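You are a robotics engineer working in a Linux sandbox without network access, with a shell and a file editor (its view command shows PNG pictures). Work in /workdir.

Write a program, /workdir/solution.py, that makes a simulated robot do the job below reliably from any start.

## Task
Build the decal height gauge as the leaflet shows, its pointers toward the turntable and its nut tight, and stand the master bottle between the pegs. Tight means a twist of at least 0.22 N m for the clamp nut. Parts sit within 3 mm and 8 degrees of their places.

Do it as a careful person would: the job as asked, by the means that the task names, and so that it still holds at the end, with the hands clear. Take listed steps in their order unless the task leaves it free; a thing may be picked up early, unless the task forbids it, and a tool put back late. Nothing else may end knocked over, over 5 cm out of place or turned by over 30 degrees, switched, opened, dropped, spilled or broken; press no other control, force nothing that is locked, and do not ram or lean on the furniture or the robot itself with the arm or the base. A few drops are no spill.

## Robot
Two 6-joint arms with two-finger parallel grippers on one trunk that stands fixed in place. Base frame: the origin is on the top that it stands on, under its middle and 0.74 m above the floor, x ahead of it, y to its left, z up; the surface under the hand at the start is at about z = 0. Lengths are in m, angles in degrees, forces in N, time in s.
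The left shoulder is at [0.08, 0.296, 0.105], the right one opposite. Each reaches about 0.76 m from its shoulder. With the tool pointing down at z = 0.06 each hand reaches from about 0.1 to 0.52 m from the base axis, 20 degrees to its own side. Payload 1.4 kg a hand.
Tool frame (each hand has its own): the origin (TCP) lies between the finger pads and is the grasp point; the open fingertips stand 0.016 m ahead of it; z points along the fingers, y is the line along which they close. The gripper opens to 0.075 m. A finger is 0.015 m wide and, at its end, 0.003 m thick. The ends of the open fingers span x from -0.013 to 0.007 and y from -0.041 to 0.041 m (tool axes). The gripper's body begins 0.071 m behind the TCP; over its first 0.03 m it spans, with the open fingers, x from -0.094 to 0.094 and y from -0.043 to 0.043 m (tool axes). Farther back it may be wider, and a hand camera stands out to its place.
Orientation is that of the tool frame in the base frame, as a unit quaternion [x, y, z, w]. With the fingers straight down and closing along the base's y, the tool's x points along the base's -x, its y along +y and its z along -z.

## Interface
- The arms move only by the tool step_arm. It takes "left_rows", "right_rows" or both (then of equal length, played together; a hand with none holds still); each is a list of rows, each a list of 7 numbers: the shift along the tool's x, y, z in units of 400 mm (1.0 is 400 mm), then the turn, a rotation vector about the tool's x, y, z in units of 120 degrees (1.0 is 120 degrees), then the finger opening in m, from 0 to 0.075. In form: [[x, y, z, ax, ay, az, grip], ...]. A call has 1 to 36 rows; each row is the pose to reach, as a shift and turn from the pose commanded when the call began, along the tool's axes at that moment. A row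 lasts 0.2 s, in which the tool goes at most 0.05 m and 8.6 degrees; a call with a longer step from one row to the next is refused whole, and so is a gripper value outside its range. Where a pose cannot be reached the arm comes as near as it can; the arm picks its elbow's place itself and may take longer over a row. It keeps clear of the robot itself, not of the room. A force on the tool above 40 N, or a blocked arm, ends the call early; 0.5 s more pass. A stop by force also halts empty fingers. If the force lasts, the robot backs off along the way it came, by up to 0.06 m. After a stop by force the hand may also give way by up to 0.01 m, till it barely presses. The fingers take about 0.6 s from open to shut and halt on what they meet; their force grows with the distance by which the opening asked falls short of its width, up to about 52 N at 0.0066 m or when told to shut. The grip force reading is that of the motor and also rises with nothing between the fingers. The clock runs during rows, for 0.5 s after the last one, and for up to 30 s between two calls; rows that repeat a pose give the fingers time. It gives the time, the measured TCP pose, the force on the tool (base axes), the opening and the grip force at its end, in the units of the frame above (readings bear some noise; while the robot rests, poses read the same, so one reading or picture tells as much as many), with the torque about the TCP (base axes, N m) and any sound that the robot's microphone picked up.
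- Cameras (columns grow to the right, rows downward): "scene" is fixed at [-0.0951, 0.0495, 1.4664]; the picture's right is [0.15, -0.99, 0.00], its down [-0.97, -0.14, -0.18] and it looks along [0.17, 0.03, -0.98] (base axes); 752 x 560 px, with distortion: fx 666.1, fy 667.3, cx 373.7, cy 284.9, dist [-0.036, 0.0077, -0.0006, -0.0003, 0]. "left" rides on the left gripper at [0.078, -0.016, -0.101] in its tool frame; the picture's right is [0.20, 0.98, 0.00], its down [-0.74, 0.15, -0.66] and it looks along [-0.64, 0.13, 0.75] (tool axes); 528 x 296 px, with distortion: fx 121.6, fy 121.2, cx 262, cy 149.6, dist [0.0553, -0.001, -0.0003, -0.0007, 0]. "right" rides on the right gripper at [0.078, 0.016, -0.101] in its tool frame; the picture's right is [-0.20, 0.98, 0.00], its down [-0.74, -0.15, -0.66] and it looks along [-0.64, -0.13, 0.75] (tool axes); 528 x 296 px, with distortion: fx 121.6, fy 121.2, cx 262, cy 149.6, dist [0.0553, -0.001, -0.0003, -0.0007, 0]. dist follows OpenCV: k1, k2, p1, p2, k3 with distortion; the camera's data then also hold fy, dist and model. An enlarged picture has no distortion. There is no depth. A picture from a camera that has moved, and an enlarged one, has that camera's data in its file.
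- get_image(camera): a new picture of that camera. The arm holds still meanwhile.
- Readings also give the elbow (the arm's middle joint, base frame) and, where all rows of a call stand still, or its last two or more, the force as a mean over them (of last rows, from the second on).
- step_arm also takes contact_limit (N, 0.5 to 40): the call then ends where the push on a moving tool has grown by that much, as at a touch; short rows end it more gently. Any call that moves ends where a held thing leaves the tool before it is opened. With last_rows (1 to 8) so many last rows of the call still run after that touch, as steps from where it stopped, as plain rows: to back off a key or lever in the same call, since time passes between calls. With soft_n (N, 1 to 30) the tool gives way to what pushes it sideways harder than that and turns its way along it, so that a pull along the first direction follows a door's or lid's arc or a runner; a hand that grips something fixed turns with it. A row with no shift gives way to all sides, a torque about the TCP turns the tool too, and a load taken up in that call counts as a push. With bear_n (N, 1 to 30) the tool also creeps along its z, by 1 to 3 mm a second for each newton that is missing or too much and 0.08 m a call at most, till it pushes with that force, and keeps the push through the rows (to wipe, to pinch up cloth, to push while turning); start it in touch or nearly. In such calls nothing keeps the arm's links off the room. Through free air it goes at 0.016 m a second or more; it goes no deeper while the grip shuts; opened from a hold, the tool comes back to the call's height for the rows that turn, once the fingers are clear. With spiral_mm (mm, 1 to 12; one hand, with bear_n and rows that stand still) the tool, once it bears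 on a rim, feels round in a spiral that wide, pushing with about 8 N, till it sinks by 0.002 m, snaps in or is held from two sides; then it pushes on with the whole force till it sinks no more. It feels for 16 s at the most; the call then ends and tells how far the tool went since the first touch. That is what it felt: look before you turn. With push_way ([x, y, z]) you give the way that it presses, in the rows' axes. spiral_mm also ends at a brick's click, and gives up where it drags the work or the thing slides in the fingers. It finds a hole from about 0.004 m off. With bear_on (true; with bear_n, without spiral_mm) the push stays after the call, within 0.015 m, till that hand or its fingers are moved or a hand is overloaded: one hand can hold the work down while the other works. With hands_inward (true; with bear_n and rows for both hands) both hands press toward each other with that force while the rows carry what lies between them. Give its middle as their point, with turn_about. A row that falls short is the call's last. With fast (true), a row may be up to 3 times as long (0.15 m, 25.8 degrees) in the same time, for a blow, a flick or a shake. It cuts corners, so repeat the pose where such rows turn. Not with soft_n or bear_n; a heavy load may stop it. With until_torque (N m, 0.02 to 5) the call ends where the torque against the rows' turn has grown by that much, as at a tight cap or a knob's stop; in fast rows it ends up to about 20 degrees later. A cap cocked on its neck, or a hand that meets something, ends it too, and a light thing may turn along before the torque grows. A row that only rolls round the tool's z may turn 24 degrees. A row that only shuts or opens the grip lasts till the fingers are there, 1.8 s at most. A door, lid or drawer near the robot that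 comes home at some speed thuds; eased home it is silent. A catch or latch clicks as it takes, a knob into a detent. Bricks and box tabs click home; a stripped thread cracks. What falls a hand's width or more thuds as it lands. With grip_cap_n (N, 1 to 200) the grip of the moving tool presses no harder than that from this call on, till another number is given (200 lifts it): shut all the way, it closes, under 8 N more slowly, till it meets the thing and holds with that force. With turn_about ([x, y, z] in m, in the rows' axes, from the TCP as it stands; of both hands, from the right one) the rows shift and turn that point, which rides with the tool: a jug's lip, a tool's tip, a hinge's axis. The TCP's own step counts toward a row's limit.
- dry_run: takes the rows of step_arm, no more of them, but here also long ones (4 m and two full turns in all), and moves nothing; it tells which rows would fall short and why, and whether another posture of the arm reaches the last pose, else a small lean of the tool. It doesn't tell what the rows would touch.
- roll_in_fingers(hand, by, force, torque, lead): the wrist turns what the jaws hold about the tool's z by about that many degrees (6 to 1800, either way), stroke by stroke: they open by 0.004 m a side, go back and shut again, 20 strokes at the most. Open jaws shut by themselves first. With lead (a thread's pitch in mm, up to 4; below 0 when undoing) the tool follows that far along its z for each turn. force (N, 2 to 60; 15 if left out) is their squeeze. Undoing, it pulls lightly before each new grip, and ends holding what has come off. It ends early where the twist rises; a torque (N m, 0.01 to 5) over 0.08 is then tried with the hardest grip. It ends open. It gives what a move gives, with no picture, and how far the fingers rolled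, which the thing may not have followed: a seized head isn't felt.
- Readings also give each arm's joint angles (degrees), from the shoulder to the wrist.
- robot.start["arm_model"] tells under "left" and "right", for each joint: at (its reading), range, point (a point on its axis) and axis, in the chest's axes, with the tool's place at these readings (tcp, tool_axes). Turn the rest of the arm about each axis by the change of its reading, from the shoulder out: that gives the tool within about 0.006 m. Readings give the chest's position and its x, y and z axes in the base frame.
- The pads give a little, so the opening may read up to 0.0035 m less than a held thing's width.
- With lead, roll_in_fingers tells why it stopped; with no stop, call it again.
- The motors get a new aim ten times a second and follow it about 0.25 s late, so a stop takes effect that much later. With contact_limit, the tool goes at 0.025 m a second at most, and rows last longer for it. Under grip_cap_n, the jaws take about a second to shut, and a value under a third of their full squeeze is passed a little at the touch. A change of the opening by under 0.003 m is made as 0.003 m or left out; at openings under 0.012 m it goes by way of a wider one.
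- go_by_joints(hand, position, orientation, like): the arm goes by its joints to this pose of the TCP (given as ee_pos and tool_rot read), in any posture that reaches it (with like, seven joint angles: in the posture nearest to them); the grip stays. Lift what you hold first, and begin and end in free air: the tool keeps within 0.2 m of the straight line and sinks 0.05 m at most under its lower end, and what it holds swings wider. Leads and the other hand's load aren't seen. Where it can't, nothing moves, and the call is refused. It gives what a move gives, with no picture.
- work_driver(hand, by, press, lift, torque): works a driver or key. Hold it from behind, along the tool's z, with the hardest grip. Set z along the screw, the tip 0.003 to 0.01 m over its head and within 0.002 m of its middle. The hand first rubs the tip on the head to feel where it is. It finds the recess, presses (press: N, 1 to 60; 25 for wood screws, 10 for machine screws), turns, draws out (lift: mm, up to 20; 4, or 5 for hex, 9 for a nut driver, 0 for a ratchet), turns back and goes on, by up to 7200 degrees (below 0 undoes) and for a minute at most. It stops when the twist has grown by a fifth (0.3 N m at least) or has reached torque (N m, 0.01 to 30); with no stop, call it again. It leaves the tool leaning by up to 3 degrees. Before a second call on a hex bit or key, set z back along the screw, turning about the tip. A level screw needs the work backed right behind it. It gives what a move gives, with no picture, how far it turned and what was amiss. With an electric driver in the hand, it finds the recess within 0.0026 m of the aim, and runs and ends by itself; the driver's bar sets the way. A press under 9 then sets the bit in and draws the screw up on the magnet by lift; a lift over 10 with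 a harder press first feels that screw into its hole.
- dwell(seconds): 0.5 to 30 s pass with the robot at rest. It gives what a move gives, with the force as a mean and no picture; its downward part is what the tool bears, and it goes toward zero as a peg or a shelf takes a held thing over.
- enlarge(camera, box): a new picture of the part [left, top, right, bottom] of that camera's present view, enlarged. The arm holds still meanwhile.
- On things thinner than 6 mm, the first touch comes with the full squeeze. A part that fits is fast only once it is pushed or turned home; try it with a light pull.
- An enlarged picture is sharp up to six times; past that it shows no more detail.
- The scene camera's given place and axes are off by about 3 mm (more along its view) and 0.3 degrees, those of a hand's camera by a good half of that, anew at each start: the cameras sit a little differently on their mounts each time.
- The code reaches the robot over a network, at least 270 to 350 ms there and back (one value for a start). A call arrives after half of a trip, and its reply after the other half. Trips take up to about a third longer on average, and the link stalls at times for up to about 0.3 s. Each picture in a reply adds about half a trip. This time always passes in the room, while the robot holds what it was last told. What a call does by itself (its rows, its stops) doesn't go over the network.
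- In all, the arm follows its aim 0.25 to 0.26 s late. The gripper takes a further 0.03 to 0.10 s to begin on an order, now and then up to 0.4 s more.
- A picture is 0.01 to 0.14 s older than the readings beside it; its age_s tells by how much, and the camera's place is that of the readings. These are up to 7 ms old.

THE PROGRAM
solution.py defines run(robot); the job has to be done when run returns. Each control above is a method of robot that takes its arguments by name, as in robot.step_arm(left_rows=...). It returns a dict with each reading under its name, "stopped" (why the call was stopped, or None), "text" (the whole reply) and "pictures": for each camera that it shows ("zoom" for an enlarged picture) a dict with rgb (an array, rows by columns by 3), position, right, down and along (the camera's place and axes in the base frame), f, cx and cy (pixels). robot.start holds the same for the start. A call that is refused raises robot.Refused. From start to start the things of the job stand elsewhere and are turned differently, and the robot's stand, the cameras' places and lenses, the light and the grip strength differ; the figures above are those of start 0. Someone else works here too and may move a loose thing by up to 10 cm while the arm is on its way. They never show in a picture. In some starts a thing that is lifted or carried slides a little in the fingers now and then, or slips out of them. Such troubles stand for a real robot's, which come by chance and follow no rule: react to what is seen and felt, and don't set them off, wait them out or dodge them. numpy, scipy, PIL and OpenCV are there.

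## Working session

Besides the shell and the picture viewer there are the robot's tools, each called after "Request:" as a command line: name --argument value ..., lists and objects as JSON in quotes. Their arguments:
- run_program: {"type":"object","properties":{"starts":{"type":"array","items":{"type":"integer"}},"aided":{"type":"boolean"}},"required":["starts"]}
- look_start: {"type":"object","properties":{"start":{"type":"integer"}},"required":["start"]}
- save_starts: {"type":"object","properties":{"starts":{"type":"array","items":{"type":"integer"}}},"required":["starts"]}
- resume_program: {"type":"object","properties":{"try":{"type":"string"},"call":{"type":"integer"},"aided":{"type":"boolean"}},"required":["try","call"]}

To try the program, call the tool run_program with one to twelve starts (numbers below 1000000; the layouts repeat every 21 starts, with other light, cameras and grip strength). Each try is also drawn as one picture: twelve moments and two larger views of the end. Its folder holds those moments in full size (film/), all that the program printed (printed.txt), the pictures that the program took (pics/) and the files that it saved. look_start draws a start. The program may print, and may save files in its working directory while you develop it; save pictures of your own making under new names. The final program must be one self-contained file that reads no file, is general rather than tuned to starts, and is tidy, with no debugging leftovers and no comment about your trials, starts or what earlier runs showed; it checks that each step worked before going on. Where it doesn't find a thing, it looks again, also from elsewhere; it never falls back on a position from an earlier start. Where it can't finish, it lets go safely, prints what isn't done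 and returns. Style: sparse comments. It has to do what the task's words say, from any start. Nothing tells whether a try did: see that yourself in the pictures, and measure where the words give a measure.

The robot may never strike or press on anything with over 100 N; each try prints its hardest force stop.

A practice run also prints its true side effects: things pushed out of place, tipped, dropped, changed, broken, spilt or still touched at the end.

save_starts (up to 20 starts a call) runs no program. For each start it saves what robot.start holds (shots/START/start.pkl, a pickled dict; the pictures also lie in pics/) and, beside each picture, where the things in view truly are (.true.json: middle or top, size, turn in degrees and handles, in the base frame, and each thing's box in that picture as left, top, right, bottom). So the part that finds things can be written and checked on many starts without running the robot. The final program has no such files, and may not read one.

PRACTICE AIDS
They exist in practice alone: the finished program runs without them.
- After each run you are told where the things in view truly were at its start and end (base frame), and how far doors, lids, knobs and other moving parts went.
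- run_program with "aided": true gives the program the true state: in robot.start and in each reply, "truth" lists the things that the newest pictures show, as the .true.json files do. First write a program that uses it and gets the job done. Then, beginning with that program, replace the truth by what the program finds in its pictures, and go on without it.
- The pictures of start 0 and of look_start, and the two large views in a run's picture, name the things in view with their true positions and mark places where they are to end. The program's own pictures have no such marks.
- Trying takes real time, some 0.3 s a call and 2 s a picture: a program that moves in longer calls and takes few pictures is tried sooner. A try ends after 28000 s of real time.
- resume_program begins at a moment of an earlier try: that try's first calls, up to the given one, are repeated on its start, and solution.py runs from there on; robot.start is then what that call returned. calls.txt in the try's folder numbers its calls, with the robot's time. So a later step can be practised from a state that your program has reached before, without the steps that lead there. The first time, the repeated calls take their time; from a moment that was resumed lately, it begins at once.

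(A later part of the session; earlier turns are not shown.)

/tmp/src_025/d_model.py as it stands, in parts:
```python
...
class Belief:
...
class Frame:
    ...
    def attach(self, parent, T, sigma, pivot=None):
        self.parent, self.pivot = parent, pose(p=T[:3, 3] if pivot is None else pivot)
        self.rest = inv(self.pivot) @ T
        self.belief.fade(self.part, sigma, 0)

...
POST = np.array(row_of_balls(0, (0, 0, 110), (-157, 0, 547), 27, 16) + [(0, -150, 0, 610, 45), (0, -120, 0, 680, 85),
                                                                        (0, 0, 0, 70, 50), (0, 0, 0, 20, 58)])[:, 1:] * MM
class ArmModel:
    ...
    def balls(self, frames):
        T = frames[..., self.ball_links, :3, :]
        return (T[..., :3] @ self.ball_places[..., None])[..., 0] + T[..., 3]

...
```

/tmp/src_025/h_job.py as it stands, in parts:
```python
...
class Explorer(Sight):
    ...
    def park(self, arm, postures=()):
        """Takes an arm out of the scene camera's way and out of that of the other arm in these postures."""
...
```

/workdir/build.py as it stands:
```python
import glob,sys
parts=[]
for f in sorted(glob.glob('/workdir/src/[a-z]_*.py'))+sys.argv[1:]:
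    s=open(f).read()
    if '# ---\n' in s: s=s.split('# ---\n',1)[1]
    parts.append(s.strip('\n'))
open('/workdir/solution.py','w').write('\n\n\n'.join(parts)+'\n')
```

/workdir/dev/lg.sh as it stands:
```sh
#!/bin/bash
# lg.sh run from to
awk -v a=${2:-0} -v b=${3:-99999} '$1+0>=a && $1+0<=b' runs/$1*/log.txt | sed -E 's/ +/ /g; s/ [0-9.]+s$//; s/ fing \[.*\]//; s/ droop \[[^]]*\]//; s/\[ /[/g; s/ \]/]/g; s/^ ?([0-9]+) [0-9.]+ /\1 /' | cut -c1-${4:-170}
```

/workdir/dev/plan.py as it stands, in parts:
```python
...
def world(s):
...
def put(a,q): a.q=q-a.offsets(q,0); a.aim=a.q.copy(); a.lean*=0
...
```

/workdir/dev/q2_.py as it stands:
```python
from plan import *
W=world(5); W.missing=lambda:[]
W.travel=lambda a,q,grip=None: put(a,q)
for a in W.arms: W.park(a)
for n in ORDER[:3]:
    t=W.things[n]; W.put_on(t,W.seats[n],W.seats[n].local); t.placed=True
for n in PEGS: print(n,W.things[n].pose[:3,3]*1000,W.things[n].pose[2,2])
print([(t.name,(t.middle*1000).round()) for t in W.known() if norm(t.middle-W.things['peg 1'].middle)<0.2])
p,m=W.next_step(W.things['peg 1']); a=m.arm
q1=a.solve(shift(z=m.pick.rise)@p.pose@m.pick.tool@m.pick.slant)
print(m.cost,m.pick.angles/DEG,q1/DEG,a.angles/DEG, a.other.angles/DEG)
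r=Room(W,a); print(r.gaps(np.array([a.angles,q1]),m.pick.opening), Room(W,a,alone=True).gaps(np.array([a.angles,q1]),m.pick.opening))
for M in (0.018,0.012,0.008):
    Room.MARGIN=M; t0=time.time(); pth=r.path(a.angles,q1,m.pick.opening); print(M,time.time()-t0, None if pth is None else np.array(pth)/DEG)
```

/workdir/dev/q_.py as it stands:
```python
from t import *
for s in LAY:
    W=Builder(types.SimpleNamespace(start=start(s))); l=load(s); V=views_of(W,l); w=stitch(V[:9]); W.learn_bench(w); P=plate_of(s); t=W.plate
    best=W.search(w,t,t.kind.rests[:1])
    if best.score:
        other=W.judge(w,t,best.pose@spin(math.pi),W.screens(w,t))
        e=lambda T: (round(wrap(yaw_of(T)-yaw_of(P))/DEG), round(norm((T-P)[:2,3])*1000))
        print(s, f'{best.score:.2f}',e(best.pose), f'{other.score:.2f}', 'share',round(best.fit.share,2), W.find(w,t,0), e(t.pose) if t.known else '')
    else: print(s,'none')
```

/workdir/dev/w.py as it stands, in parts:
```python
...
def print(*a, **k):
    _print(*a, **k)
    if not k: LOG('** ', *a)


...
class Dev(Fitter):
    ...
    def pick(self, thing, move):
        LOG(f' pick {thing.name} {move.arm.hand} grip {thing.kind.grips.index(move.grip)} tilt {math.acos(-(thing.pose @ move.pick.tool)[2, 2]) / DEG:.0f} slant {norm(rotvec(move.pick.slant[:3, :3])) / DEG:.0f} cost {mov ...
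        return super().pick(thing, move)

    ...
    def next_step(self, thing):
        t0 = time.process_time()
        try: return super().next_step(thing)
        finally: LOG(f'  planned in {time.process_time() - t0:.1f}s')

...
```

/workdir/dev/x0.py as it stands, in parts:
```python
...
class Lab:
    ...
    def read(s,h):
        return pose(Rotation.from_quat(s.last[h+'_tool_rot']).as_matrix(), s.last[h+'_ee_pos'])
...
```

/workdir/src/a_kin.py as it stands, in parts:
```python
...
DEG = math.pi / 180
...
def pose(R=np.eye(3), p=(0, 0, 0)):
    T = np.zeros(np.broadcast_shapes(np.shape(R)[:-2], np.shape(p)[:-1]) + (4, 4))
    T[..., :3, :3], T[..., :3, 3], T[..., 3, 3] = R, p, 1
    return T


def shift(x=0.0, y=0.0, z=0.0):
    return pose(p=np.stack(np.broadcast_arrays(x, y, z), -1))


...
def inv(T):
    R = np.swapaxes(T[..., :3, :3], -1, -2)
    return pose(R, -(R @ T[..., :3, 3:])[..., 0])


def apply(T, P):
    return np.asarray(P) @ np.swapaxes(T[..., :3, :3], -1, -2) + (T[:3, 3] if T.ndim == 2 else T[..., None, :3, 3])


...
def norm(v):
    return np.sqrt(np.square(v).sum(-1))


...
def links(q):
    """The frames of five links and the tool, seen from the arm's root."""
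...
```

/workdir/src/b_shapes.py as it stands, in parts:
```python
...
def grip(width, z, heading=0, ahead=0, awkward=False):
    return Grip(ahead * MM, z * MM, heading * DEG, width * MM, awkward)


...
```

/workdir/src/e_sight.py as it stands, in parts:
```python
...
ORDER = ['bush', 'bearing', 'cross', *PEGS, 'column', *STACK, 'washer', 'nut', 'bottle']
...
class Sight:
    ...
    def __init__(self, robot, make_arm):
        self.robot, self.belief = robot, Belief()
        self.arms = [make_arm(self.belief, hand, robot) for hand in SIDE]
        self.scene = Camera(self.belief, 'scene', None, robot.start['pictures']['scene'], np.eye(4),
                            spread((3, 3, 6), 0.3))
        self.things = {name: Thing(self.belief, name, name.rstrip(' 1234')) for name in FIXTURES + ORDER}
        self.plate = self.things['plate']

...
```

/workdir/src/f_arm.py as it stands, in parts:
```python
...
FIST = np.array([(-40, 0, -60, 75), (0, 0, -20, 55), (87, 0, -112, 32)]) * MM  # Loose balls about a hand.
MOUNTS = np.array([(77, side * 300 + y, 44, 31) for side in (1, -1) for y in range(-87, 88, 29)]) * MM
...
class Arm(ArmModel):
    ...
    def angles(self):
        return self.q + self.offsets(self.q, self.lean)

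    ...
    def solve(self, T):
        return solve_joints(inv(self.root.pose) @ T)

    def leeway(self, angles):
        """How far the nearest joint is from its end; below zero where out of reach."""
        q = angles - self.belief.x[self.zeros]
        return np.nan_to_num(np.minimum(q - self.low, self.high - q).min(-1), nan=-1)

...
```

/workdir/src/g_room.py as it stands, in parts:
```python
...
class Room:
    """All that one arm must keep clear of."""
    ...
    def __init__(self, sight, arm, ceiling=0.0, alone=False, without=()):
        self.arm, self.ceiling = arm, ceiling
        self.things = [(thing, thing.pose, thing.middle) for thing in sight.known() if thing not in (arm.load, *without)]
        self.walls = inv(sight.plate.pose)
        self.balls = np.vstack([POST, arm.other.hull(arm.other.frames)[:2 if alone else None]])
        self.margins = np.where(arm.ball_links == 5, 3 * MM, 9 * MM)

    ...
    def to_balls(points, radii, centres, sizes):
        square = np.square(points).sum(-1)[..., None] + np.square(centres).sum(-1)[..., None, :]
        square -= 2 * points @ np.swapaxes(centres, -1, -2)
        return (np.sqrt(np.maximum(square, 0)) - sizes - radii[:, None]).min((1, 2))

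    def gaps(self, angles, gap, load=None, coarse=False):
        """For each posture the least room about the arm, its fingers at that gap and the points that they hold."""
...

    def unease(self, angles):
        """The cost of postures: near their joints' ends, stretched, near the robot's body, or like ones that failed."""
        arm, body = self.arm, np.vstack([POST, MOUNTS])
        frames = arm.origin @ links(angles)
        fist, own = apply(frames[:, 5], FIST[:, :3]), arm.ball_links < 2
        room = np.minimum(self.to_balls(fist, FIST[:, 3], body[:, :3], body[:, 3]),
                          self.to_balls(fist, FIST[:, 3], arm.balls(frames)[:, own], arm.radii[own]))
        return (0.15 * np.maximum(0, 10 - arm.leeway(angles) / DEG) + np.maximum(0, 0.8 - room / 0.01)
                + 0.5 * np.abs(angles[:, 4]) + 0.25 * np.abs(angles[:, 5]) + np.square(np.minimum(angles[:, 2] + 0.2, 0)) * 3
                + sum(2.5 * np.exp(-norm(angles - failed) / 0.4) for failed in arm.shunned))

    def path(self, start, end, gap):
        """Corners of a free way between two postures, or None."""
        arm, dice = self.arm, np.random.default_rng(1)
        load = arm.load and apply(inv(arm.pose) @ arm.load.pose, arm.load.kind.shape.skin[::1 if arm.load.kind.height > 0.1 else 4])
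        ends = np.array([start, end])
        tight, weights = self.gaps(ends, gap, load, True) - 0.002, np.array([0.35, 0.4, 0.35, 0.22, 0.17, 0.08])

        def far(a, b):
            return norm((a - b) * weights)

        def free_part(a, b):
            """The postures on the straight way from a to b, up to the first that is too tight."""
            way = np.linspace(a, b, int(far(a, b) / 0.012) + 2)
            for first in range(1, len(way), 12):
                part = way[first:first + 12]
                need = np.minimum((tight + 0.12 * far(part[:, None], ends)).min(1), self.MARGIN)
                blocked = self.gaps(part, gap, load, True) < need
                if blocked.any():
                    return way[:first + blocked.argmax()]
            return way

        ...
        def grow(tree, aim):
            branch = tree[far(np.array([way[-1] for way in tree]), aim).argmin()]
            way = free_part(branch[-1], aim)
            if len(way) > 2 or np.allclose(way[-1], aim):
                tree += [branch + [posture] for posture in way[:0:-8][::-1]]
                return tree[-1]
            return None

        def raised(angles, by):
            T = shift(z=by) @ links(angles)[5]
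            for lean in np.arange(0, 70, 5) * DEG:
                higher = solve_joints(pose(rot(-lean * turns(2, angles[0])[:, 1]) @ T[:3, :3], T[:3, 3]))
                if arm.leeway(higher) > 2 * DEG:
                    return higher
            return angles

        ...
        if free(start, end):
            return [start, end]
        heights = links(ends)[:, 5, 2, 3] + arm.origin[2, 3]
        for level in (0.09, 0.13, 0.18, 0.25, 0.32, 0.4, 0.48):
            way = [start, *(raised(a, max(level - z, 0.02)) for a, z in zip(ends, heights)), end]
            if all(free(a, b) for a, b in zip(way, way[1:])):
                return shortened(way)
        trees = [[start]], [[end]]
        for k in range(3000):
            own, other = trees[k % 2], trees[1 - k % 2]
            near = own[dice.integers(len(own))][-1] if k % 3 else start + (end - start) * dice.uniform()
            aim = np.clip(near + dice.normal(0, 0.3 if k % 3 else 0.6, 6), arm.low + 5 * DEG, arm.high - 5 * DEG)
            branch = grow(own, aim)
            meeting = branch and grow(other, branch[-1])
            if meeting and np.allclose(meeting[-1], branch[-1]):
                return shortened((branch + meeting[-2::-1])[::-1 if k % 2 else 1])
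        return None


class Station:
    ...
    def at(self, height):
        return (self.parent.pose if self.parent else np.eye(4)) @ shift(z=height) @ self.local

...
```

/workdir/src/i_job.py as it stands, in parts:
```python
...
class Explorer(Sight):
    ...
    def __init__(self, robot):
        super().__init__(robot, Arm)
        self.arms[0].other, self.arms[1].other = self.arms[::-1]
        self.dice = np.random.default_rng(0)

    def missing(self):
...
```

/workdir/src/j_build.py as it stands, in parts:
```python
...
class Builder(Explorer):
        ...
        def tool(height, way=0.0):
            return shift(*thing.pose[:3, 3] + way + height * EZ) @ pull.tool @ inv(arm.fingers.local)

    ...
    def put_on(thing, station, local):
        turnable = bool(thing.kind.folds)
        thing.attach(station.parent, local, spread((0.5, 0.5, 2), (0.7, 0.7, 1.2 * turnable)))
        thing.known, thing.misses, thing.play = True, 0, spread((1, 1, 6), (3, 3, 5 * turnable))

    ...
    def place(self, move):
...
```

```bash
cd /workdir; python - <<'E'
p='/workdir/src/g_room.py'; s=open(p).read()
i=s.index("    def unease("); j=s.index("    def path(")
s=s[:i]+'''    def to_body(self, angles):
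        """The room between the hand and the robot's body, which the robot itself keeps wide."""
        arm, body = self.arm, np.vstack([POST, MOUNTS])
        frames = arm.origin @ links(angles)
        fist, own = apply(frames[:, 5], FIST[:, :3]), arm.ball_links < 2
        return np.minimum(self.to_balls(fist, FIST[:, 3], body[:, :3], body[:, 3]),
                          self.to_balls(fist, FIST[:, 3], arm.balls(frames)[:, own], arm.radii[own]))

    def unease(self, angles):
        """The cost of postures: near their joints' ends, stretched, near the robot's body, or like ones that failed."""
        return (0.15 * np.maximum(0, 10 - self.arm.leeway(angles) / DEG) + np.maximum(0, 0.8 - self.to_body(angles) / 0.01)
                + 0.5 * np.abs(angles[:, 4]) + 0.25 * np.abs(angles[:, 5]) + np.square(np.minimum(angles[:, 2] + 0.2, 0)) * 3
                + sum(2.5 * np.exp(-norm(angles - failed) / 0.4) for failed in self.arm.shunned))

'''+s[j:]
s=s.replace("arm, dice = self.arm, np.random.default_rng(1)","arm, dice = self.arm, self.dice")
s=s.replace("self.arm, self.ceiling = arm, ceiling","self.arm, self.ceiling, self.dice = arm, ceiling, sight.dice")
s=s.replace("""        tight, weights = self.gaps(ends, gap, load, True) - 0.002, np.array([0.35, 0.4, 0.35, 0.22, 0.17, 0.08])
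""","""        tight, weights = self.gaps(ends, gap, load, True) - 0.002, np.array([0.35, 0.4, 0.35, 0.22, 0.17, 0.08])
        closest = min(self.to_body(ends).min() - 0.002, 0.008)
""")
s=s.replace("blocked = self.gaps(part, gap, load, True) < need","blocked = (self.gaps(part, gap, load, True) < need) | (self.to_body(part) < closest)")
open(p,'w').write(s)
p='/workdir/src/i_job.py'; s=open(p).read()
s=s.replace("        self.dice = np.random.default_rng(0)\n","")
open(p,'w').write(s)
p='/workdir/src/e_sight.py'; s=open(p).read()
s=s.replace("self.robot, self.belief = robot, Belief()","self.robot, self.belief, self.dice = robot, Belief(), np.random.default_rng(0)")
open(p,'w').write(s)
E
cd dev; export OMP_NUM_THREADS=1; python q2_.py | tail -22; (timeout 560 python plan.py 2 6 3 5 8 > /tmp/p1.txt 2>&1 &  timeout 560 python plan.py 10 20 11 18 12 > /tmp/p2.txt 2>&1; wait); cat /tmp/p1.txt /tmp/p2.txt; rm q_.py q2_.py; grep -n "out of reach\|body" ../runs/02[0-6]*/log.txt | head
```

```text
peg 1 [-3. 80.  3.] 1.0
peg 2 [42. 80.  3.] 1.0
peg 3 [87. 80.  3.] 1.0
peg 4 [177.  -7.   0.] 1.0
[('rack', array([61., 77.,  7.])), ('peg 1', array([-3., 80., 16.])), ('peg 2', array([42., 80., 16.])), ('peg 3', array([87., 80., 16.])), ('peg 4', array([177.,  -7.,  14.]))]
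4.5259068112937735 [-136.52   -7.38   51.89   47.58   53.97  -92.58] [-136.52  -11.07   47.02   56.14   53.97  -92.58] [  1.31  19.3  -28.72  20.03   0.     0.  ] [ -2.36 -16.9   16.28  74.45   0.     0.  ]
[0.06 0.01] [0.06 0.01]
0.018 3.3636069297790527 [[   1.31   19.3   -28.72   20.03    0.      0.  ]
 [  -8.38    4.74  -29.53    3.91   12.48  -28.71]
 [-131.48   -9.18  -49.18   81.3    12.87  -74.71]
 [-149.23  -20.17   48.49   81.3    62.06  -93.29]
 [-136.52  -11.07   47.02   56.14   53.97  -92.58]]
0.012 3.2071692943573 [[   1.31   19.3   -28.72   20.03    0.      0.  ]
 [-135.13  -15.59  -26.     71.25   42.85  -39.92]
 [-153.01  -19.77  -13.11   77.75   56.59  -74.05]
 [-141.57  -12.21   55.69   65.1    63.91  -80.3 ]
 [-136.52  -11.07   47.02   56.14   53.97  -92.58]]
0.008 8.258468627929688 None
2 bus:l20 bea:l10 cro:[bottle]l61:PULLl100c12:l42 peg:l54 peg:l47 peg:l42 peg:l35 col:r47 ys:r47s83 yp:l28Ac8s79 gs:l35s65 gp:l28Ac7s39 os:l54 op:l0:r45 ps:l28 pp:l28Ac7 was:l35 nut:l35 bot:l45 12s
6 bus:l20 bea:PULLl100c12:l47 cro:PULLl100c13:l42 peg:l54 peg:l47 peg:l42 peg:l28 col:r51 ys:l28s103 yp:l35Ac7s71 gs:l35s65 gp:l35Ac6s31 os:l47 op:l0:r47 ps:r47 pp:r47 was:l42 nut:l35 bot:l45 12s
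3 bus:l42 bea:l20 cro:l42A peg:l54 peg:l42 peg:l35 peg:l35 col:l35 ys:r47s83 yp:r42c6s74 gs:l35s65 gp:l28Ac8s39 os:r54 op:l0:r47 ps:l28 pp:l28A was:l35 nut:l35 bot:l47 12s
5 bus:r10 bea:l10 cro:r10 peg:l54P2 peg:l54 peg:l10 peg:l10 col:r54 ys:r42s90 yp:PULLr65c12:l47S28c9s67 gs:r47s50 gp:PULLl100c13:l45Ac12:r47s27 os:l54 op:r12c8:r47 ps:r47 pp:r47Ac12:r47 was:l42 nut:l47 bot:l42 45s
8 bus:l0 bea:l0 cro:l10 peg:l0 peg:l0 peg:l10 peg:l0 col:l3:r47 ys:l35s98 yp:r0c7:r47s67 gs:r47s50 gp:r47s27 os:r51 op:r10:r47 ps:l35 pp:r0:r47 was:l35 nut:l42 bot:r90 23s
10 bus:l47 bea:[bottle]l57:l47 cro:l35 peg:l61S33c8(7s) peg:l47 peg:l42 peg:l35 col:l21:l15 ys:r47s83 yp:l35Ac7s71 gs:l35s65 gp:l35As31 os:r54 op:l28A ps:r47 pp:l28A was:l28 nut:l35 bot:l54 26s
20 bus bea:l45 cro:l28 peg:l54 peg:l47 peg:l42 peg:[column]l45:l47 col:l42 ys:l35s98 yp:l35Ac7s71 gs:r47s50 gp:l35Ac6s31 os:r54 op:l0:r47 ps:l28 pp:l28A was:l28 nut:l35 bot:l51 10s
11 bus:r47 bea:l28 cro:r10 peg:l20 peg:l28 peg:l35 peg:l28 col:l78A ys:r35s98 yp:r35Ac7s71 gs:r35s65 gp:r35As31 os:r35s13 op:r0c7:r35A ps:r35 pp:r35A was:r35 nut:r35 bot 8s
18 bus:r47 bea:r10 cro:l10 peg:r20 peg:l20 peg:r45 peg:l0 col:r35 ys:r35s98 yp:r35Ac7s71 gs:r35s65 gp:r10c6:l47s27 os:r47 op:r0:l47 ps:l45 pp:r12c6:l47 was:r35 nut bot:r35 17s
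12 bus:r10 bea:r10 cro:r10 peg:l20 peg:l28 peg:r35 peg:l28 col:l66 ys:r35s98 yp:r0c10:r35Ac7s71 gs:r35s65 gp:r35As31 os:r35s13 op:r0c7:r35A ps:r35 pp:r10c7:r35A was:r35 nut:r35 bot:r42 12s
../runs/025_start7/log.txt:272: 292  593.8   !! step_arm None ["right hand out of reach, approached as far as the arm can: row 3 (row 3: the arm would meet the robot's body; short by 0.008 m and 0.0 degrees)"]
../runs/025_start7/log.txt:275: 294  595.5   !! step_arm None ["right hand out of reach, approached as far as the arm can: row 1 (row 1: the arm would meet the robot's body; short by 0.005 m and 1.0 degrees)"]
../runs/025_start7/log.txt:281: 298  602.3   !! step_arm None ["right hand out of reach, approached as far as the arm can: row 16 (row 16: the arm would meet the robot's body; short by 0.009 m and 0.0 degrees)"]
```

```bash
cd /workdir; python - <<'E'
p='/workdir/src/g_room.py'; s=open(p).read()
i=s.index("        for k in range(3000):"); j=s.index("            branch = grow(own, aim)")
s=s[:i]+'''        for (tree, angles), by in itertools.product(zip(trees, ends), (0.03, 0.07, 0.12, 0.2, 0.3)):
            grow(tree, raised(angles, by))
        for k in range(5000):
            own, other = trees[k % 2], trees[1 - k % 2]
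            near = own[dice.integers(len(own))][-1] if k % 3 else start + (end - start) * dice.uniform()
            aim = near + dice.normal(0, dice.uniform(0.2, 1.0), 6) * [0.6, 0.3, 0.8, 1, 1, 1]
            aim = np.clip(aim, arm.low + 5 * DEG, arm.high - 5 * DEG)
'''+s[j:]
open(p,'w').write(s)
E
cd dev; export OMP_NUM_THREADS=1; cat > q2_.py <<'E'
from plan import *
W=world(5); W.missing=lambda:[]
W.travel=lambda a,q,grip=None: put(a,q)
for a in W.arms: W.park(a)
for n in ORDER[:3]:
    t=W.things[n]; W.put_on(t,W.seats[n],W.seats[n].local); t.placed=True
p,m=W.next_step(W.things['peg 1']); a=m.arm
q1=a.solve(shift(z=m.pick.rise)@p.pose@m.pick.tool@m.pick.slant); q2=a.solve(shift(z=m.place.rise)@m.station.at(0)@m.place.tool)
r=Room(W,a); print(r.to_body(np.array([q1,q2])))
for k in range(6):
    t0=time.time(); pth=r.path(a.angles,q1,m.pick.opening); print(round(time.time()-t0,1), pth and len(pth),end=' | ')
put(a,q1); p.attach(a.fingers,inv(m.pick.tool),np.zeros(6)); a.load=p; r=Room(W,a); print()
for k in range(6):
    t0=time.time(); pth=r.path(q1,q2,m.grip.width); print(round(time.time()-t0,1), pth and len(pth),end=' | ')
print(np.array(pth)/DEG)
E
python q2_.py
```

```text
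[-0.01  0.13]
4.3 5 | 2.8 6 | 5.3 7 | 4.7 7 | 4.8 5 | 6.6 5 | 
0.5 5 | 1.2 6 | 5.0 7 | 6.2 9 | 7.1 4 | 6.6 7 | [[-136.52  -11.07   47.02   56.14   53.97  -92.58]
 [-139.69  -17.72   19.22   51.72   -0.93  -54.13]
 [-157.86  -23.69    9.9    81.3    -1.56  -67.54]
 [-128.97   -8.16  -52.2    66.7     4.8   -25.82]
 [ -90.19   -3.46  -52.58   81.3   -48.1   -49.7 ]
 [ -53.27   -7.41   17.81   25.81   -5.56    4.06]
 [ -53.27   -2.3    41.21   -2.71   -5.56    4.06]]
```

```bash
cd /workdir; rm -f dev/q2_.py resume.txt; python build.py dev/w.py && python -c "import ast;ast.parse(open('solution.py').read())"; python -m pyflakes solution.py 2>/dev/null | head; cp -r src /tmp/src_027; (for i in $(seq 1 120); do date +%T; free -m | sed -n 2p; ps aux --sort=-rss | head -4 | cut -c1-150; sleep 60; done > /tmp/mon.txt 2>&1 &)
```

```text
(no output)
```

Request:
run_program --starts '[2,3,5,6,8,10,11,18]' --aided true

```text
start 2: the program ran to its end; ended at 1760 s after 768 calls; force stops 0; side effects: none; picture: runs/027_start2/film.png
truly, at the start (base frame, m): bronze bush middle [0.516, 0.138, 0.011], turned 173.0 degrees; thrust bearing middle [0.482, 0.391, 0.006], turned -72.0 degrees; turntable cross middle [0.769, 0.151, 0.007], turned 67.0 degrees; centring peg middle [0.695, 0.369, 0.017], turned -135.0 degrees; centring peg middle [0.663, 0.338, 0.017], turned -135.0 degrees; centring peg middle [0.631, 0.306, 0.017], turned -135.0 degrees; centring peg middle [0.599, 0.274, 0.017], turned -135.0 degrees; square column middle [0.28, -0.181, 0.103], turned -100.0 degrees; yellow spacer middle [0.264, 0.087, 0.008], turned -137.0 degrees; yellow pointer middle [0.193, 0.011, 0.006], turned 123.0 degrees; green spacer middle [0.215,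 -0.194, 0.014], turned 134.0 degrees; green pointer middle [0.076, -0.13, 0.006], turned 139.0 degrees; orange spacer middle [0.075, 0.059, 0.023], turned 147.0 degrees; orange pointer middle [0.263, 0.018, 0.006], turned 133.0 degrees; purple spacer middle [0.462, 0.015, 0.01], turned 120.0 degrees; purple pointer middle [0.126, -0.044, 0.006], turned 169.0 degrees
truly, at the end (base frame, m): bronze bush middle [0.4, 0.194, 0.023], turned -167.0 degrees; thrust bearing middle [0.4, 0.195, 0.018], turned -102.0 degrees; turntable cross middle [0.401, 0.194, 0.03], turned 43.0 degrees; centring peg middle [0.358, 0.195, 0.039], turned -149.0 degrees; centring peg middle [0.444, 0.193, 0.039], turned -150.0 degrees; centring peg middle [0.399, 0.151, 0.039], turned -154.0 degrees; square column middle [0.323, 0.118, 0.116], turned -42.0 degrees; yellow pointer middle [0.341, 0.136, 0.059], turned -135.0 degrees; green pointer middle [0.34, 0.136, 0.099], turned -132.0 degrees; orange spacer middle [0.323, 0.118, 0.128], turned 45.0 degrees; orange pointer middle [0.34, 0.136, 0.156], turned -133.0 degrees; purple spacer middle [0.323, 0.118, 0.172], turned 119.0 degrees; purple pointer middle [0.341, 0.135, 0.188], turned -137.0 degrees; thick washer middle [0.323, 0.118, 0.198], turned 175.0 degrees; master bottle middle [0.403, 0.194, 0.141], turned 127.0 degrees; clamp nut middle [0.323, 0.118, 0.213], turned -158.0 degrees
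the fingers did not close on the cross
the fingers did not close on the cross
no free way for the left arm
the fingers did not close on the cross
nut tightened; the motors read 0.57 N m
DONE

start 3: the program ran to its end; ended at 2800 s after 2646 calls; force stops 0; side effects: none; picture: runs/027_start3/film.png
truly, at the start (base frame, m): bronze bush middle [0.629, 0.442, 0.011], turned 64.0 degrees; thrust bearing middle [0.529, 0.291, 0.006], turned -61.0 degrees; turntable cross middle [0.632, 0.113, 0.007], turned 85.0 degrees; centring peg middle [0.695, 0.369, 0.017], turned -135.0 degrees; centring peg middle [0.663, 0.338, 0.017], turned -135.0 degrees; centring peg middle [0.631, 0.306, 0.017], turned -135.0 degrees; centring peg middle [0.599, 0.274, 0.017], turned -135.0 degrees; square column middle [0.467, 0.328, 0.103], turned 134.0 degrees; yellow spacer middle [0.265, 0.098, 0.008], turned 39.0 degrees; yellow pointer middle [0.224, -0.018, 0.006], turned -39.0 degrees; green spacer middle [0.535, 0.166, 0.014], turned -126.0 degrees; green pointer middle [0.072, -0.117, 0.006], turned 143.0 degrees; orange spacer middle [0.211, 0.209, 0.023], turned -72.0 degrees; orange pointer middle [0.272, 0.025, 0.006], turned 137.0 degrees; purple spacer middle [0.196, -0.156, 0.01], turned -20.0 degrees; purple pointer middle [0.162, -0.039, 0.006], turned 123.0 degrees
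truly, at the end (base frame, m): bronze bush middle [0.4, 0.194, 0.023], turned 41.0 degrees; thrust bearing middle [0.399, 0.195, 0.018], turned -76.0 degrees; turntable cross middle [0.4, 0.195, 0.03], turned 137.0 degrees; centring peg middle [0.402, 0.152, 0.039], turned -165.0 degrees; centring peg middle [0.66, 0.323, 0.021], turned 161.0 degrees; centring peg middle [0.399, 0.237, 0.039], turned -149.0 degrees; centring peg middle [0.358, 0.193, 0.039], turned -148.0 degrees; square column middle [0.467, 0.328, 0.103], turned 134.0 degrees; yellow spacer middle [0.265, 0.098, 0.008], turned 39.0 degrees; yellow pointer middle [0.224, -0.018, 0.006], turned -39.0 degrees; green spacer middle [0.535, 0.166, 0.014], turned -126.0 degrees; green pointer middle [0.072, -0.117, 0.006], turned 143.0 degrees; orange spacer middle [0.211, 0.209, 0.023], turned -72.0 degrees; orange pointer middle [0.272, 0.025, 0.006], turned 137.0 degrees; purple spacer middle [0.196, -0.156, 0.01], turned -20.0 degrees; purple pointer middle [0.162, -0.039, 0.006], turned 123.0 degrees
the peg 4 is nowhere to be seen
the peg 4 is nowhere to be seen
the peg 4 is nowhere to be seen
the peg 4 is nowhere to be seen
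the peg 4 is nowhere to be seen
the peg 4 is nowhere to be seen
the peg 4 is nowhere to be seen
the peg 4 is nowhere to be seen
the peg 4 is nowhere to be seen
Trouble('the peg 4 could not be fitted')

start 5: the program ran to its end; ended at 1916 s after 753 calls; force stops 0; side effects: none; picture: runs/027_start5/film.png
truly, at the start (base frame, m): bronze bush middle [0.316, -0.159, 0.011], turned 151.0 degrees; thrust bearing middle [0.0, -0.138, 0.006], turned -12.0 degrees; turntable cross middle [0.126, -0.13, 0.007], turned -123.0 degrees; centring peg middle [-0.003, 0.08, 0.017], turned 0.0 degrees; centring peg middle [0.042, 0.08, 0.017], turned 0.0 degrees; centring peg middle [0.087, 0.08, 0.017], turned 0.0 degrees; centring peg middle [0.177, -0.007, 0.014], turned 147.0 degrees; square column middle [0.542, -0.159, 0.103], turned -89.0 degrees; yellow spacer middle [0.422, 0.125, 0.008], turned 145.0 degrees; yellow pointer middle [0.608, 0.036, 0.006], turned -91.0 degrees; green spacer middle [0.381, -0.211, 0.014], turned 9.0 degrees; green pointer middle [0.72, 0.128, 0.006], turned -95.0 degrees; orange spacer middle [0.65, 0.196, 0.023], turned 58.0 degrees; orange pointer middle [0.525, -0.078, 0.006], turned -82.0 degrees; purple spacer middle [0.592, -0.207, 0.01], turned 126.0 degrees; purple pointer middle [0.694, -0.079, 0.006], turned -69.0 degrees
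truly, at the end (base frame, m): turntable cross middle [0.33, -0.004, 0.03], turned -92.0 degrees; centring peg middle [0.359, -0.036, 0.04], turned 100.0 degrees; centring peg middle [0.299, -0.034, 0.039], turned -46.0 degrees; square column middle [0.438, -0.005, 0.116], turned -88.0 degrees; yellow spacer middle [0.438, -0.005, 0.045], turned 145.0 degrees; yellow pointer middle [0.413, -0.006, 0.059], turned 2.0 degrees; green spacer middle [0.438, -0.005, 0.079], turned 27.0 degrees; green pointer middle [0.413, -0.006, 0.099], turned 2.0 degrees; orange spacer middle [0.438, -0.005, 0.128], turned 26.0 degrees; orange pointer middle [0.413, -0.005, 0.156], turned 0.0 degrees; purple spacer middle [0.438, -0.004, 0.172], turned 138.0 degrees; purple pointer middle [0.413, -0.004, 0.188], turned -3.0 degrees; thick washer middle [0.438, -0.004, 0.198], turned 178.0 degrees; master bottle middle [0.332, -0.006, 0.141], turned 87.0 degrees; clamp nut middle [0.438, -0.005, 0.213], turned 176.0 degrees
no free way for the left arm
the fingers missed the nut
nut tightened; the motors read 0.62 N m
DONE

start 6: the program ran to its end; ended at 1375 s after 688 calls; force stops 0; side effects: none; picture: runs/027_start6/film.png
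truly, at the start (base frame, m): thrust bearing middle [0.762, 0.505, 0.006], turned -115.0 degrees; turntable cross middle [0.745, 0.197, 0.007], turned 76.0 degrees; centring peg middle [0.695, 0.369, 0.017], turned -135.0 degrees; centring peg middle [0.663, 0.338, 0.017], turned -135.0 degrees; centring peg middle [0.631, 0.306, 0.017], turned -135.0 degrees; centring peg middle [0.561, 0.263, 0.014], turned 71.0 degrees; square column middle [0.267, -0.161, 0.103], turned 140.0 degrees; yellow spacer middle [0.445, 0.01, 0.008], turned 118.0 degrees; yellow pointer middle [0.176, 0.013, 0.006], turned 136.0 degrees; green spacer middle [0.271, -0.028, 0.014], turned 43.0 degrees; green pointer middle [0.093, -0.102, 0.006], turned 108.0 degrees; orange spacer middle [0.02, -0.142, 0.023], turned -88.0 degrees; orange pointer middle [0.196, 0.113, 0.006], turned 112.0 degrees; purple spacer middle [0.063, 0.127, 0.01], turned 81.0 degrees; purple pointer middle [0.152, -0.047, 0.006], turned -63.0 degrees; thick washer middle [0.247, -0.24, 0.005], turned 52.0 degrees
truly, at the end (base frame, m): bronze bush middle [0.399, 0.194, 0.023], turned -14.0 degrees; thrust bearing middle [0.399, 0.195, 0.018], turned -141.0 degrees; turntable cross middle [0.398, 0.194, 0.03], turned 134.0 degrees; centring peg middle [0.356, 0.195, 0.039], turned -149.0 degrees; centring peg middle [0.397, 0.151, 0.039], turned -169.0 degrees; centring peg middle [0.399, 0.236, 0.039], turned -148.0 degrees; centring peg middle [0.442, 0.193, 0.039], turned 56.0 degrees; square column middle [0.323, 0.118, 0.116], turned 135.0 degrees; yellow spacer middle [0.323, 0.118, 0.045], turned 94.0 degrees; yellow pointer middle [0.341, 0.135, 0.059], turned -136.0 degrees; green spacer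 middle [0.323, 0.119, 0.079], turned 68.0 degrees; green pointer middle [0.34, 0.135, 0.099], turned -135.0 degrees; orange spacer middle [0.322, 0.119, 0.128], turned 56.0 degrees; orange pointer middle [0.201, -0.023, 0.006], turned -151.0 degrees; purple spacer middle [0.063, 0.127, 0.01], turned 81.0 degrees; purple pointer middle [0.153, -0.108, 0.006], turned -53.0 degrees
the fingers did not close on the cross
the fingers did not close on the orange spacer
the hand met something beside the orange pointer
Trouble('the orange pointer could not be fitted')

start 8: the program ran to its end; ended at 1590 s after 777 calls; force stops 0; side effects: none; picture: runs/027_start8/film.png
truly, at the start (base frame, m): bronze bush middle [0.332, 0.432, 0.011], turned 38.0 degrees; thrust bearing middle [0.114, 0.502, 0.006], turned 56.0 degrees; turntable cross middle [0.179, 0.673, 0.007], turned 72.0 degrees; centring peg middle [0.28, 0.603, 0.017], turned -90.0 degrees; centring peg middle [0.28, 0.558, 0.017], turned -90.0 degrees; centring peg middle [0.28, 0.513, 0.017], turned -90.0 degrees; centring peg middle [0.28, 0.468, 0.017], turned -90.0 degrees; square column middle [-0.096, 0.178, 0.01], turned -86.0 degrees; yellow spacer middle [0.318, 0.162, 0.008], turned 125.0 degrees; yellow pointer middle [0.181, -0.013, 0.006], turned -172.0 degrees; green spacer middle [0.345, 0.231, 0.014], turned 128.0 degrees; green pointer middle [0.347, -0.151, 0.006], turned -152.0 degrees; orange spacer middle [0.378, 0.048, 0.023], turned 113.0 degrees; orange pointer middle [0.132, 0.063, 0.006], turned 167.0 degrees; purple spacer middle [0.216, 0.053, 0.01], turned -178.0 degrees; purple pointer middle [0.167, -0.088, 0.006], turned 166.0 degrees
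truly, at the end (base frame, m): bronze bush middle [0.195, 0.27, 0.023], turned -58.0 degrees; thrust bearing middle [0.195, 0.27, 0.018], turned -64.0 degrees; turntable cross middle [0.196, 0.27, 0.03], turned -2.0 degrees; centring peg middle [0.227, 0.299, 0.039], turned 149.0 degrees; centring peg middle [0.225, 0.239, 0.039], turned 180.0 degrees; centring peg middle [0.165, 0.241, 0.039], turned -131.0 degrees; centring peg middle [0.167, 0.302, 0.039], turned -152.0 degrees; square column middle [0.195, 0.162, 0.116], turned 90.0 degrees; yellow spacer middle [0.195, 0.162, 0.045], turned 95.0 degrees; yellow pointer middle [0.195, 0.186, 0.059], turned -90.0 degrees; green spacer middle [0.195, 0.161, 0.079], turned 143.0 degrees; green pointer middle [0.195, 0.186, 0.099], turned -90.0 degrees; orange spacer middle [0.196, 0.162, 0.128], turned 143.0 degrees; orange pointer middle [0.196, 0.186, 0.156], turned -90.0 degrees; purple spacer middle [0.195, 0.161, 0.172], turned 167.0 degrees; purple pointer middle [0.196, 0.186, 0.188], turned -90.0 degrees
the fingers did not close on the cross
the fingers did not close on the cross
the fingers did not close on the cross
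the fingers did not close on the cross
the fingers did not close on the cross
the fingers did not close on the cross
the peg 2 is not on its seat
the right arm was stopped on its way
the right arm was stopped on its way
the right arm was stopped on its way
Trouble('the nut could not be tightened')

start 10: the program ran to its end; ended at 1847 s after 795 calls; force stops 0; side effects: none; picture: runs/027_start10/film.png
truly, at the start (base frame, m): bronze bush middle [0.702, 0.286, 0.011], turned -4.0 degrees; thrust bearing middle [0.718, 0.213, 0.006], turned 130.0 degrees; turntable cross middle [0.604, 0.48, 0.007], turned -156.0 degrees; centring peg middle [0.768, 0.401, 0.014], turned 169.0 degrees; centring peg middle [0.663, 0.338, 0.017], turned -135.0 degrees; centring peg middle [0.631, 0.306, 0.017], turned -135.0 degrees; centring peg middle [0.599, 0.274, 0.017], turned -135.0 degrees; square column middle [0.48, 0.423, 0.01], turned 35.0 degrees; yellow spacer middle [0.207, 0.206, 0.008], turned 148.0 degrees; yellow pointer middle [0.164, 0.019, 0.006], turned 133.0 degrees; green spacer middle [0.476, 0.033, 0.014], turned 32.0 degrees; green pointer middle [0.182, -0.175, 0.006], turned 152.0 degrees; orange spacer middle [0.083, -0.063, 0.023], turned 31.0 degrees; orange pointer middle [0.249, 0.013, 0.006], turned 146.0 degrees; purple spacer middle [0.041, -0.092, 0.01], turned 34.0 degrees; purple pointer middle [0.137, -0.035, 0.006], turned 121.0 degrees
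truly, at the end (base frame, m): bronze bush middle [0.4, 0.194, 0.023], turned -17.0 degrees; thrust bearing middle [0.4, 0.194, 0.018], turned 130.0 degrees; turntable cross middle [0.4, 0.194, 0.03], turned 136.0 degrees; centring peg middle [0.358, 0.194, 0.039], turned 93.0 degrees; centring peg middle [0.4, 0.237, 0.039], turned -147.0 degrees; centring peg middle [0.444, 0.195, 0.039], turned -149.0 degrees; centring peg middle [0.401, 0.151, 0.039], turned -164.0 degrees; square column middle [0.323, 0.118, 0.116], turned 47.0 degrees; yellow pointer middle [0.34, 0.136, 0.059], turned -133.0 degrees; green spacer middle [0.324, 0.118, 0.079], turned 34.0 degrees; green pointer middle [0.34, 0.136, 0.099], turned -134.0 degrees; orange spacer middle [0.323, 0.117, 0.128], turned -27.0 degrees; orange pointer middle [0.34, 0.135, 0.156], turned -134.0 degrees; purple spacer middle [0.324, 0.118, 0.172], turned -42.0 degrees; purple pointer middle [0.341, 0.135, 0.188], turned -138.0 degrees; thick washer middle [0.324, 0.118, 0.198], turned -162.0 degrees
the bottle does not go home
nut tightened; the motors read 0.66 N m
the bottle did not come up
the bottle did not come up
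the bottle did not come up
DONE

start 11: the program ran to its end; ended at 56 s after 87 calls; force stops 0; side effects: none; picture: runs/027_start11/film.png
truly, at the start (base frame, m): bronze bush middle [0.043, -0.06, 0.011], turned 3.0 degrees; thrust bearing middle [0.297, 0.197, 0.006], turned 4.0 degrees; turntable cross middle [0.152, -0.125, 0.007], turned -175.0 degrees; centring peg middle [0.38, 0.203, 0.017], turned -90.0 degrees; centring peg middle [0.38, 0.158, 0.017], turned -90.0 degrees; centring peg middle [0.38, 0.113, 0.017], turned -90.0 degrees; centring peg middle [0.38, 0.068, 0.017], turned -90.0 degrees; square column middle [0.12, -0.375, 0.103], turned 174.0 degrees; yellow spacer middle [0.12, -0.567, 0.008], turned -24.0 degrees; yellow pointer middle [0.249, -0.413, 0.006], turned -164.0 degrees; green spacer middle [0.227, -0.65, 0.014], turned -105.0 degrees; green pointer middle [0.244, -0.566, 0.006], turned -168.0 degrees; orange spacer middle [0.311, -0.298, 0.023], turned -162.0 degrees; orange pointer middle [0.325, -0.345, 0.006], turned -180.0 degrees; purple spacer middle [0.437, -0.592, 0.01], turned -3.0 degrees; purple pointer middle [0.35, -0.497, 0.006], turned -167.0 degrees
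truly, at the end (base frame, m): bronze bush middle [0.043, -0.06, 0.011], turned 3.0 degrees; thrust bearing middle [0.297, 0.197, 0.006], turned 4.0 degrees; turntable cross middle [0.152, -0.125, 0.007], turned -175.0 degrees; centring peg middle [0.38, 0.203, 0.017], turned -90.0 degrees; centring peg middle [0.38, 0.158, 0.017], turned -90.0 degrees; centring peg middle [0.38, 0.113, 0.017], turned -90.0 degrees; centring peg middle [0.38, 0.068, 0.017], turned -90.0 degrees; square column middle [0.12, -0.375, 0.103], turned 174.0 degrees; yellow spacer middle [0.12, -0.567, 0.008], turned -24.0 degrees; yellow pointer middle [0.249, -0.413, 0.006], turned -164.0 degrees; green spacer middle [0.227, -0.65, 0.014], turned -105.0 degrees; green pointer middle [0.244, -0.566, 0.006], turned -168.0 degrees; orange spacer middle [0.311, -0.298, 0.023], turned -162.0 degrees; orange pointer middle [0.325, -0.345, 0.006], turned -180.0 degrees; purple spacer middle [0.437, -0.592, 0.01], turned -3.0 degrees; purple pointer middle [0.35, -0.497, 0.006], turned -167.0 degrees
Trouble('the base plate is nowhere to be seen')

start 18: the program ran to its end; ended at 164 s after 138 calls; force stops 0; side effects: none; picture: runs/027_start18/film.png
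truly, at the start (base frame, m): bronze bush middle [0.034, -0.076, 0.011], turned 30.0 degrees; thrust bearing middle [0.208, 0.092, 0.006], turned 36.0 degrees; turntable cross middle [-0.193, 0.019, 0.007], turned 153.0 degrees; centring peg middle [-0.016, 0.2, 0.017], turned -45.0 degrees; centring peg middle [0.016, 0.168, 0.017], turned -45.0 degrees; centring peg middle [0.048, 0.136, 0.017], turned -45.0 degrees; centring peg middle [0.08, 0.104, 0.017], turned -45.0 degrees; square column middle [0.429, -0.116, 0.103], turned 111.0 degrees; yellow spacer middle [0.225, -0.338, 0.008], turned -159.0 degrees; yellow pointer middle [0.349, -0.304, 0.006], turned -116.0 degrees; green spacer middle [0.55, -0.246, 0.014], turned -19.0 degrees; green pointer middle [0.506, -0.345, 0.006], turned 158.0 degrees; orange spacer middle [0.363, -0.481, 0.023], turned -118.0 degrees; orange pointer middle [0.315, -0.229, 0.006], turned -142.0 degrees; purple spacer middle [0.182, -0.312, 0.01], turned -65.0 degrees; purple pointer middle [0.408, -0.334, 0.006], turned 43.0 degrees
truly, at the end (base frame, m): bronze bush middle [0.034, -0.076, 0.011], turned 30.0 degrees; thrust bearing middle [0.208, 0.092, 0.006], turned 36.0 degrees; turntable cross middle [-0.193, 0.019, 0.007], turned 153.0 degrees; centring peg middle [-0.016, 0.2, 0.017], turned -45.0 degrees; centring peg middle [0.016, 0.168, 0.017], turned -45.0 degrees; centring peg middle [0.048, 0.136, 0.017], turned -45.0 degrees; centring peg middle [0.08, 0.104, 0.017], turned -45.0 degrees; square column middle [0.429, -0.116, 0.103], turned 111.0 degrees; yellow pointer middle [0.349, -0.304, 0.006], turned -116.0 degrees; green spacer middle [0.55, -0.246, 0.014], turned -19.0 degrees; green pointer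 middle [0.506, -0.345, 0.006], turned 158.0 degrees; orange spacer middle [0.363, -0.481, 0.023], turned -118.0 degrees; orange pointer middle [0.315, -0.229, 0.006], turned -142.0 degrees; purple pointer middle [0.408, -0.334, 0.006], turned 43.0 degrees; thick washer middle [0.135, -0.433, 0.005], turned 85.0 degrees; master bottle middle [0.301, -0.023, 0.104], turned 11.0 degrees
the hand met something beside the bush
no hand can take the bush to its seat
no hand can take the bush to its seat
no hand can take the bush to its seat
no hand can take the bush to its seat
no hand can take the bush to its seat
no hand can take the bush to its seat
no hand can take the bush to its seat
no hand can take the bush to its seat
no hand can take the bush to its seat
no hand can take the bush to its seat
no hand can take the bush to its seat
no hand can take the bush to its seat
no hand can take the bush to its seat
no hand can take the bush to its seat
no hand can take the bush to its seat
Trouble('the bush could not be fitted')
```

```bash
cd /workdir; grep -c . /tmp/mon.txt; sed -n '7,13p;61,66p' /tmp/mon.txt; grep Mem /tmp/mon.txt | awk '{print $3}' | tr '\n' ' '; echo; dev/lg.sh 027_start11 0 100 | head -50; dev/lg.sh 027_start18 0 100 200| tail -n +1 | head -70
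```

```text
342
08:33:49
Mem:            3984         855        2802          13         553        3129
USER       PID %CPU %MEM    VSZ   RSS TTY      STAT START   TIME COMMAND
08:34:49
08:42:49
Mem:            3984         981        2592          13         642        3003
USER       PID %CPU %MEM    VSZ   RSS TTY      STAT START   TIME COMMAND
332 855 1177 1090 1048 1064 982 990 989 979 981 986 987 1036 1041 1018 1027 1056 1090 1086 1043 1062 1077 1081 1022 1096 989 972 972 996 820 800 815 787 855 798 800 673 569 605 551 507 458 459 436 482 485 492 481 491 481 495 477 492 458 359 355 
9 see scene z2.6
18 see left z2.7
27 see right z2.7
40 see scene z2.6
49 see left z2.7
58 see right z2.7
69 see scene z2.6
78 see left z2.7
87 see right z2.7
87 Traceback (most recent call last):
 File "solution.py", line 2358, in run
 W.build(); print('DONE')
 ~~~~~~~^^
 File "solution.py", line 2163, in build
 self.get_ready()
 ~~~~~~~~~~~~~~^^
 File "solution.py", line 1669, in get_ready
 raise Trouble('the base plate is nowhere to be seen')
<run_path>.Trouble: the base plate is nowhere to be seen

87 ** Trouble('the base plate is nowhere to be seen')
9 see scene z2.6
9 found plate [183.9 -122.7 -0.] up 1.0
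9 found leaflet [441.5 -55.9 0.] up 1.0
9 found bottle [297.5 -23.3 0.] up 1.0
9 found rack [28.5 152.1 -0.] up 1.0
9 found holder [378.9 -141.2 -0.] up 1.0
9 found yellow pointer [334.6 -325.7 -0.] up 1.0
9 found green pointer [480.3 -335.9 -0.] up 1.0
9 found purple pointer [423. -318. 0.] up 1.0
9 found yellow spacer [221.6 -338.8 -0.] up 1.0
9 found orange spacer [359.3 -481.1 -0.] up 1.0
9 found bush [30.1 -76.1 0.] up 1.0
9 found cross [-196.9 19.7 -0.] up 1.0
9 found bearing [204.6 92.1 -0.] up 1.0
9 found washer [130.8 -433.7 -0.] up 1.0
9 found peg 1 [75.7 104.5 3.] up 1.0
9 found peg 2 [12. 168.3 3.] up 1.0
9 found peg 3 [-20. 200.3 3.] up 1.0
9 found peg 4 [43.8 136.4 3.] up 1.0
22 see scene z2.6 plate 0.85/0.6
23 travel left [-12.5 -25.2 -20. 77. 6.6 -79.2]
24 travel right [19.2 -11.8 -9.9 77.4 18. 52.4]
33 see scene z2.6 plate 0.84/0.5
33 found green spacer [546.1 -246.5 -0.] up 1.0
42 see left z2.7
51 see right z2.7 plate 0.23/0.5; leaflet 0.32/0.8; holder 0.35/1.0; yellow spacer 0.03/1.0; yellow pointer 0.15/1.0; green spacer 0.37/0.9; orange spacer 0.17/1.0; purple pointer 0.40/1.0; washer 0.0
51 found orange pointer [273.9 -241. 0.] up 1.0
51 found purple spacer [155.4 -300.3 -0.] up 1.0
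51 found nut [449.7 -198.7 -0.] up 1.0
52 travel left [-32.1 -26. 19.5 42.8 -30.7 98.1]
53 travel right [68.9 -17.9 6.5 45.6 24.7 93.9]
62 see scene z2.6 plate 0.86/0.5; orange pointer 0.26/1.0
71 see left z2.7 plate 0.67/0.5; bush 0.33/1.0; bearing 0.40/1.0; cross 0.29/1.0; peg 1 0.15/0.9; peg 4 0.18/0.9
71 found column [422.7 -117.2 0.] up 1.0
71 == bush
72 see scene z2.7 plate 0.91/0.1
72 found cross [-199.4 20. -0.] up 1.0
73 see scene z3.9 plate 0.83/0.3
73 found peg 1 [41.9 136.3 3.] up 1.0
74 see scene z3.9 plate 0.80/0.1
74 found peg 4 [74.2 104.3 3.] up 1.0
75 see scene z3.8 plate 0.79/0.1
76 see scene z3.3 plate 0.84/0.1
76 found yellow pointer [332.1 -326.8 0.] up 1.0
77 see scene z3.5
77 found orange spacer [356.8 -482.1 0.] up 1.0
78 see scene z3.3 plate 0.80/0.3
78 found orange pointer [290. -245. -0.] up 1.0
79 see scene z2.8 plate 0.87/0.5
80 see scene z2.8 plate 0.93/0.2
81 see scene z2.8 plate 0.91/0.3
81 planned in
82 travel left [-5.9 -26.2 -6.5 70.4 0.7 -0.5]
82 pick bush right grip 0 tilt 45 slant 0 cost 4.8 short 0 
84 travel right [103.7 -44.8 65.4 20.5 -9.4 14.9]
85 see right z1.7 plate 0.61/0.2; bush 0.71/1.0 e=[-15.4 7.9 1.3]t0
86 see right z4.8 plate 0.29/0.0; bush 0.71/1.0 e=[-15. 6.7 1.7]t0
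87 !! step_arm None ["right hand out of reach, approached as far as the arm can: row 3 (row 3: the arm would meet the robot's body; short by 0.005 m and 0.0 degrees)"]
87 glide err [12.8 -7.8 25.2] 3.8 pay 0.0 F [4.4, -5.2, 15.6]
88 see right z6.0 bush 0.70/1.0 e=[-15. 7.1 1.5]t0
89 !! step_arm None ["right hand out of reach, approached as far as the arm can: row 1 (row 1: the arm would meet the robot's body; short by 0.007 m and 1.0 degrees)"]
89 glide err [13.4 -8.1 29.9] 3.7 pay 0.0 F [3.2, -3.1, 15.1]
89 ** the hand met something beside the bush
91 see scene z2.8 plate 0.88/0.7
92 see scene z2.8 plate 0.92/0.3
93 see scene z2.8 plate 0.87/0.6
93 planned in
93 ** no hand can take the bush to its seat
94 see scene z2.8 plate 0.88/0.7
95 see scene z2.8 plate 0.91/0.3
```

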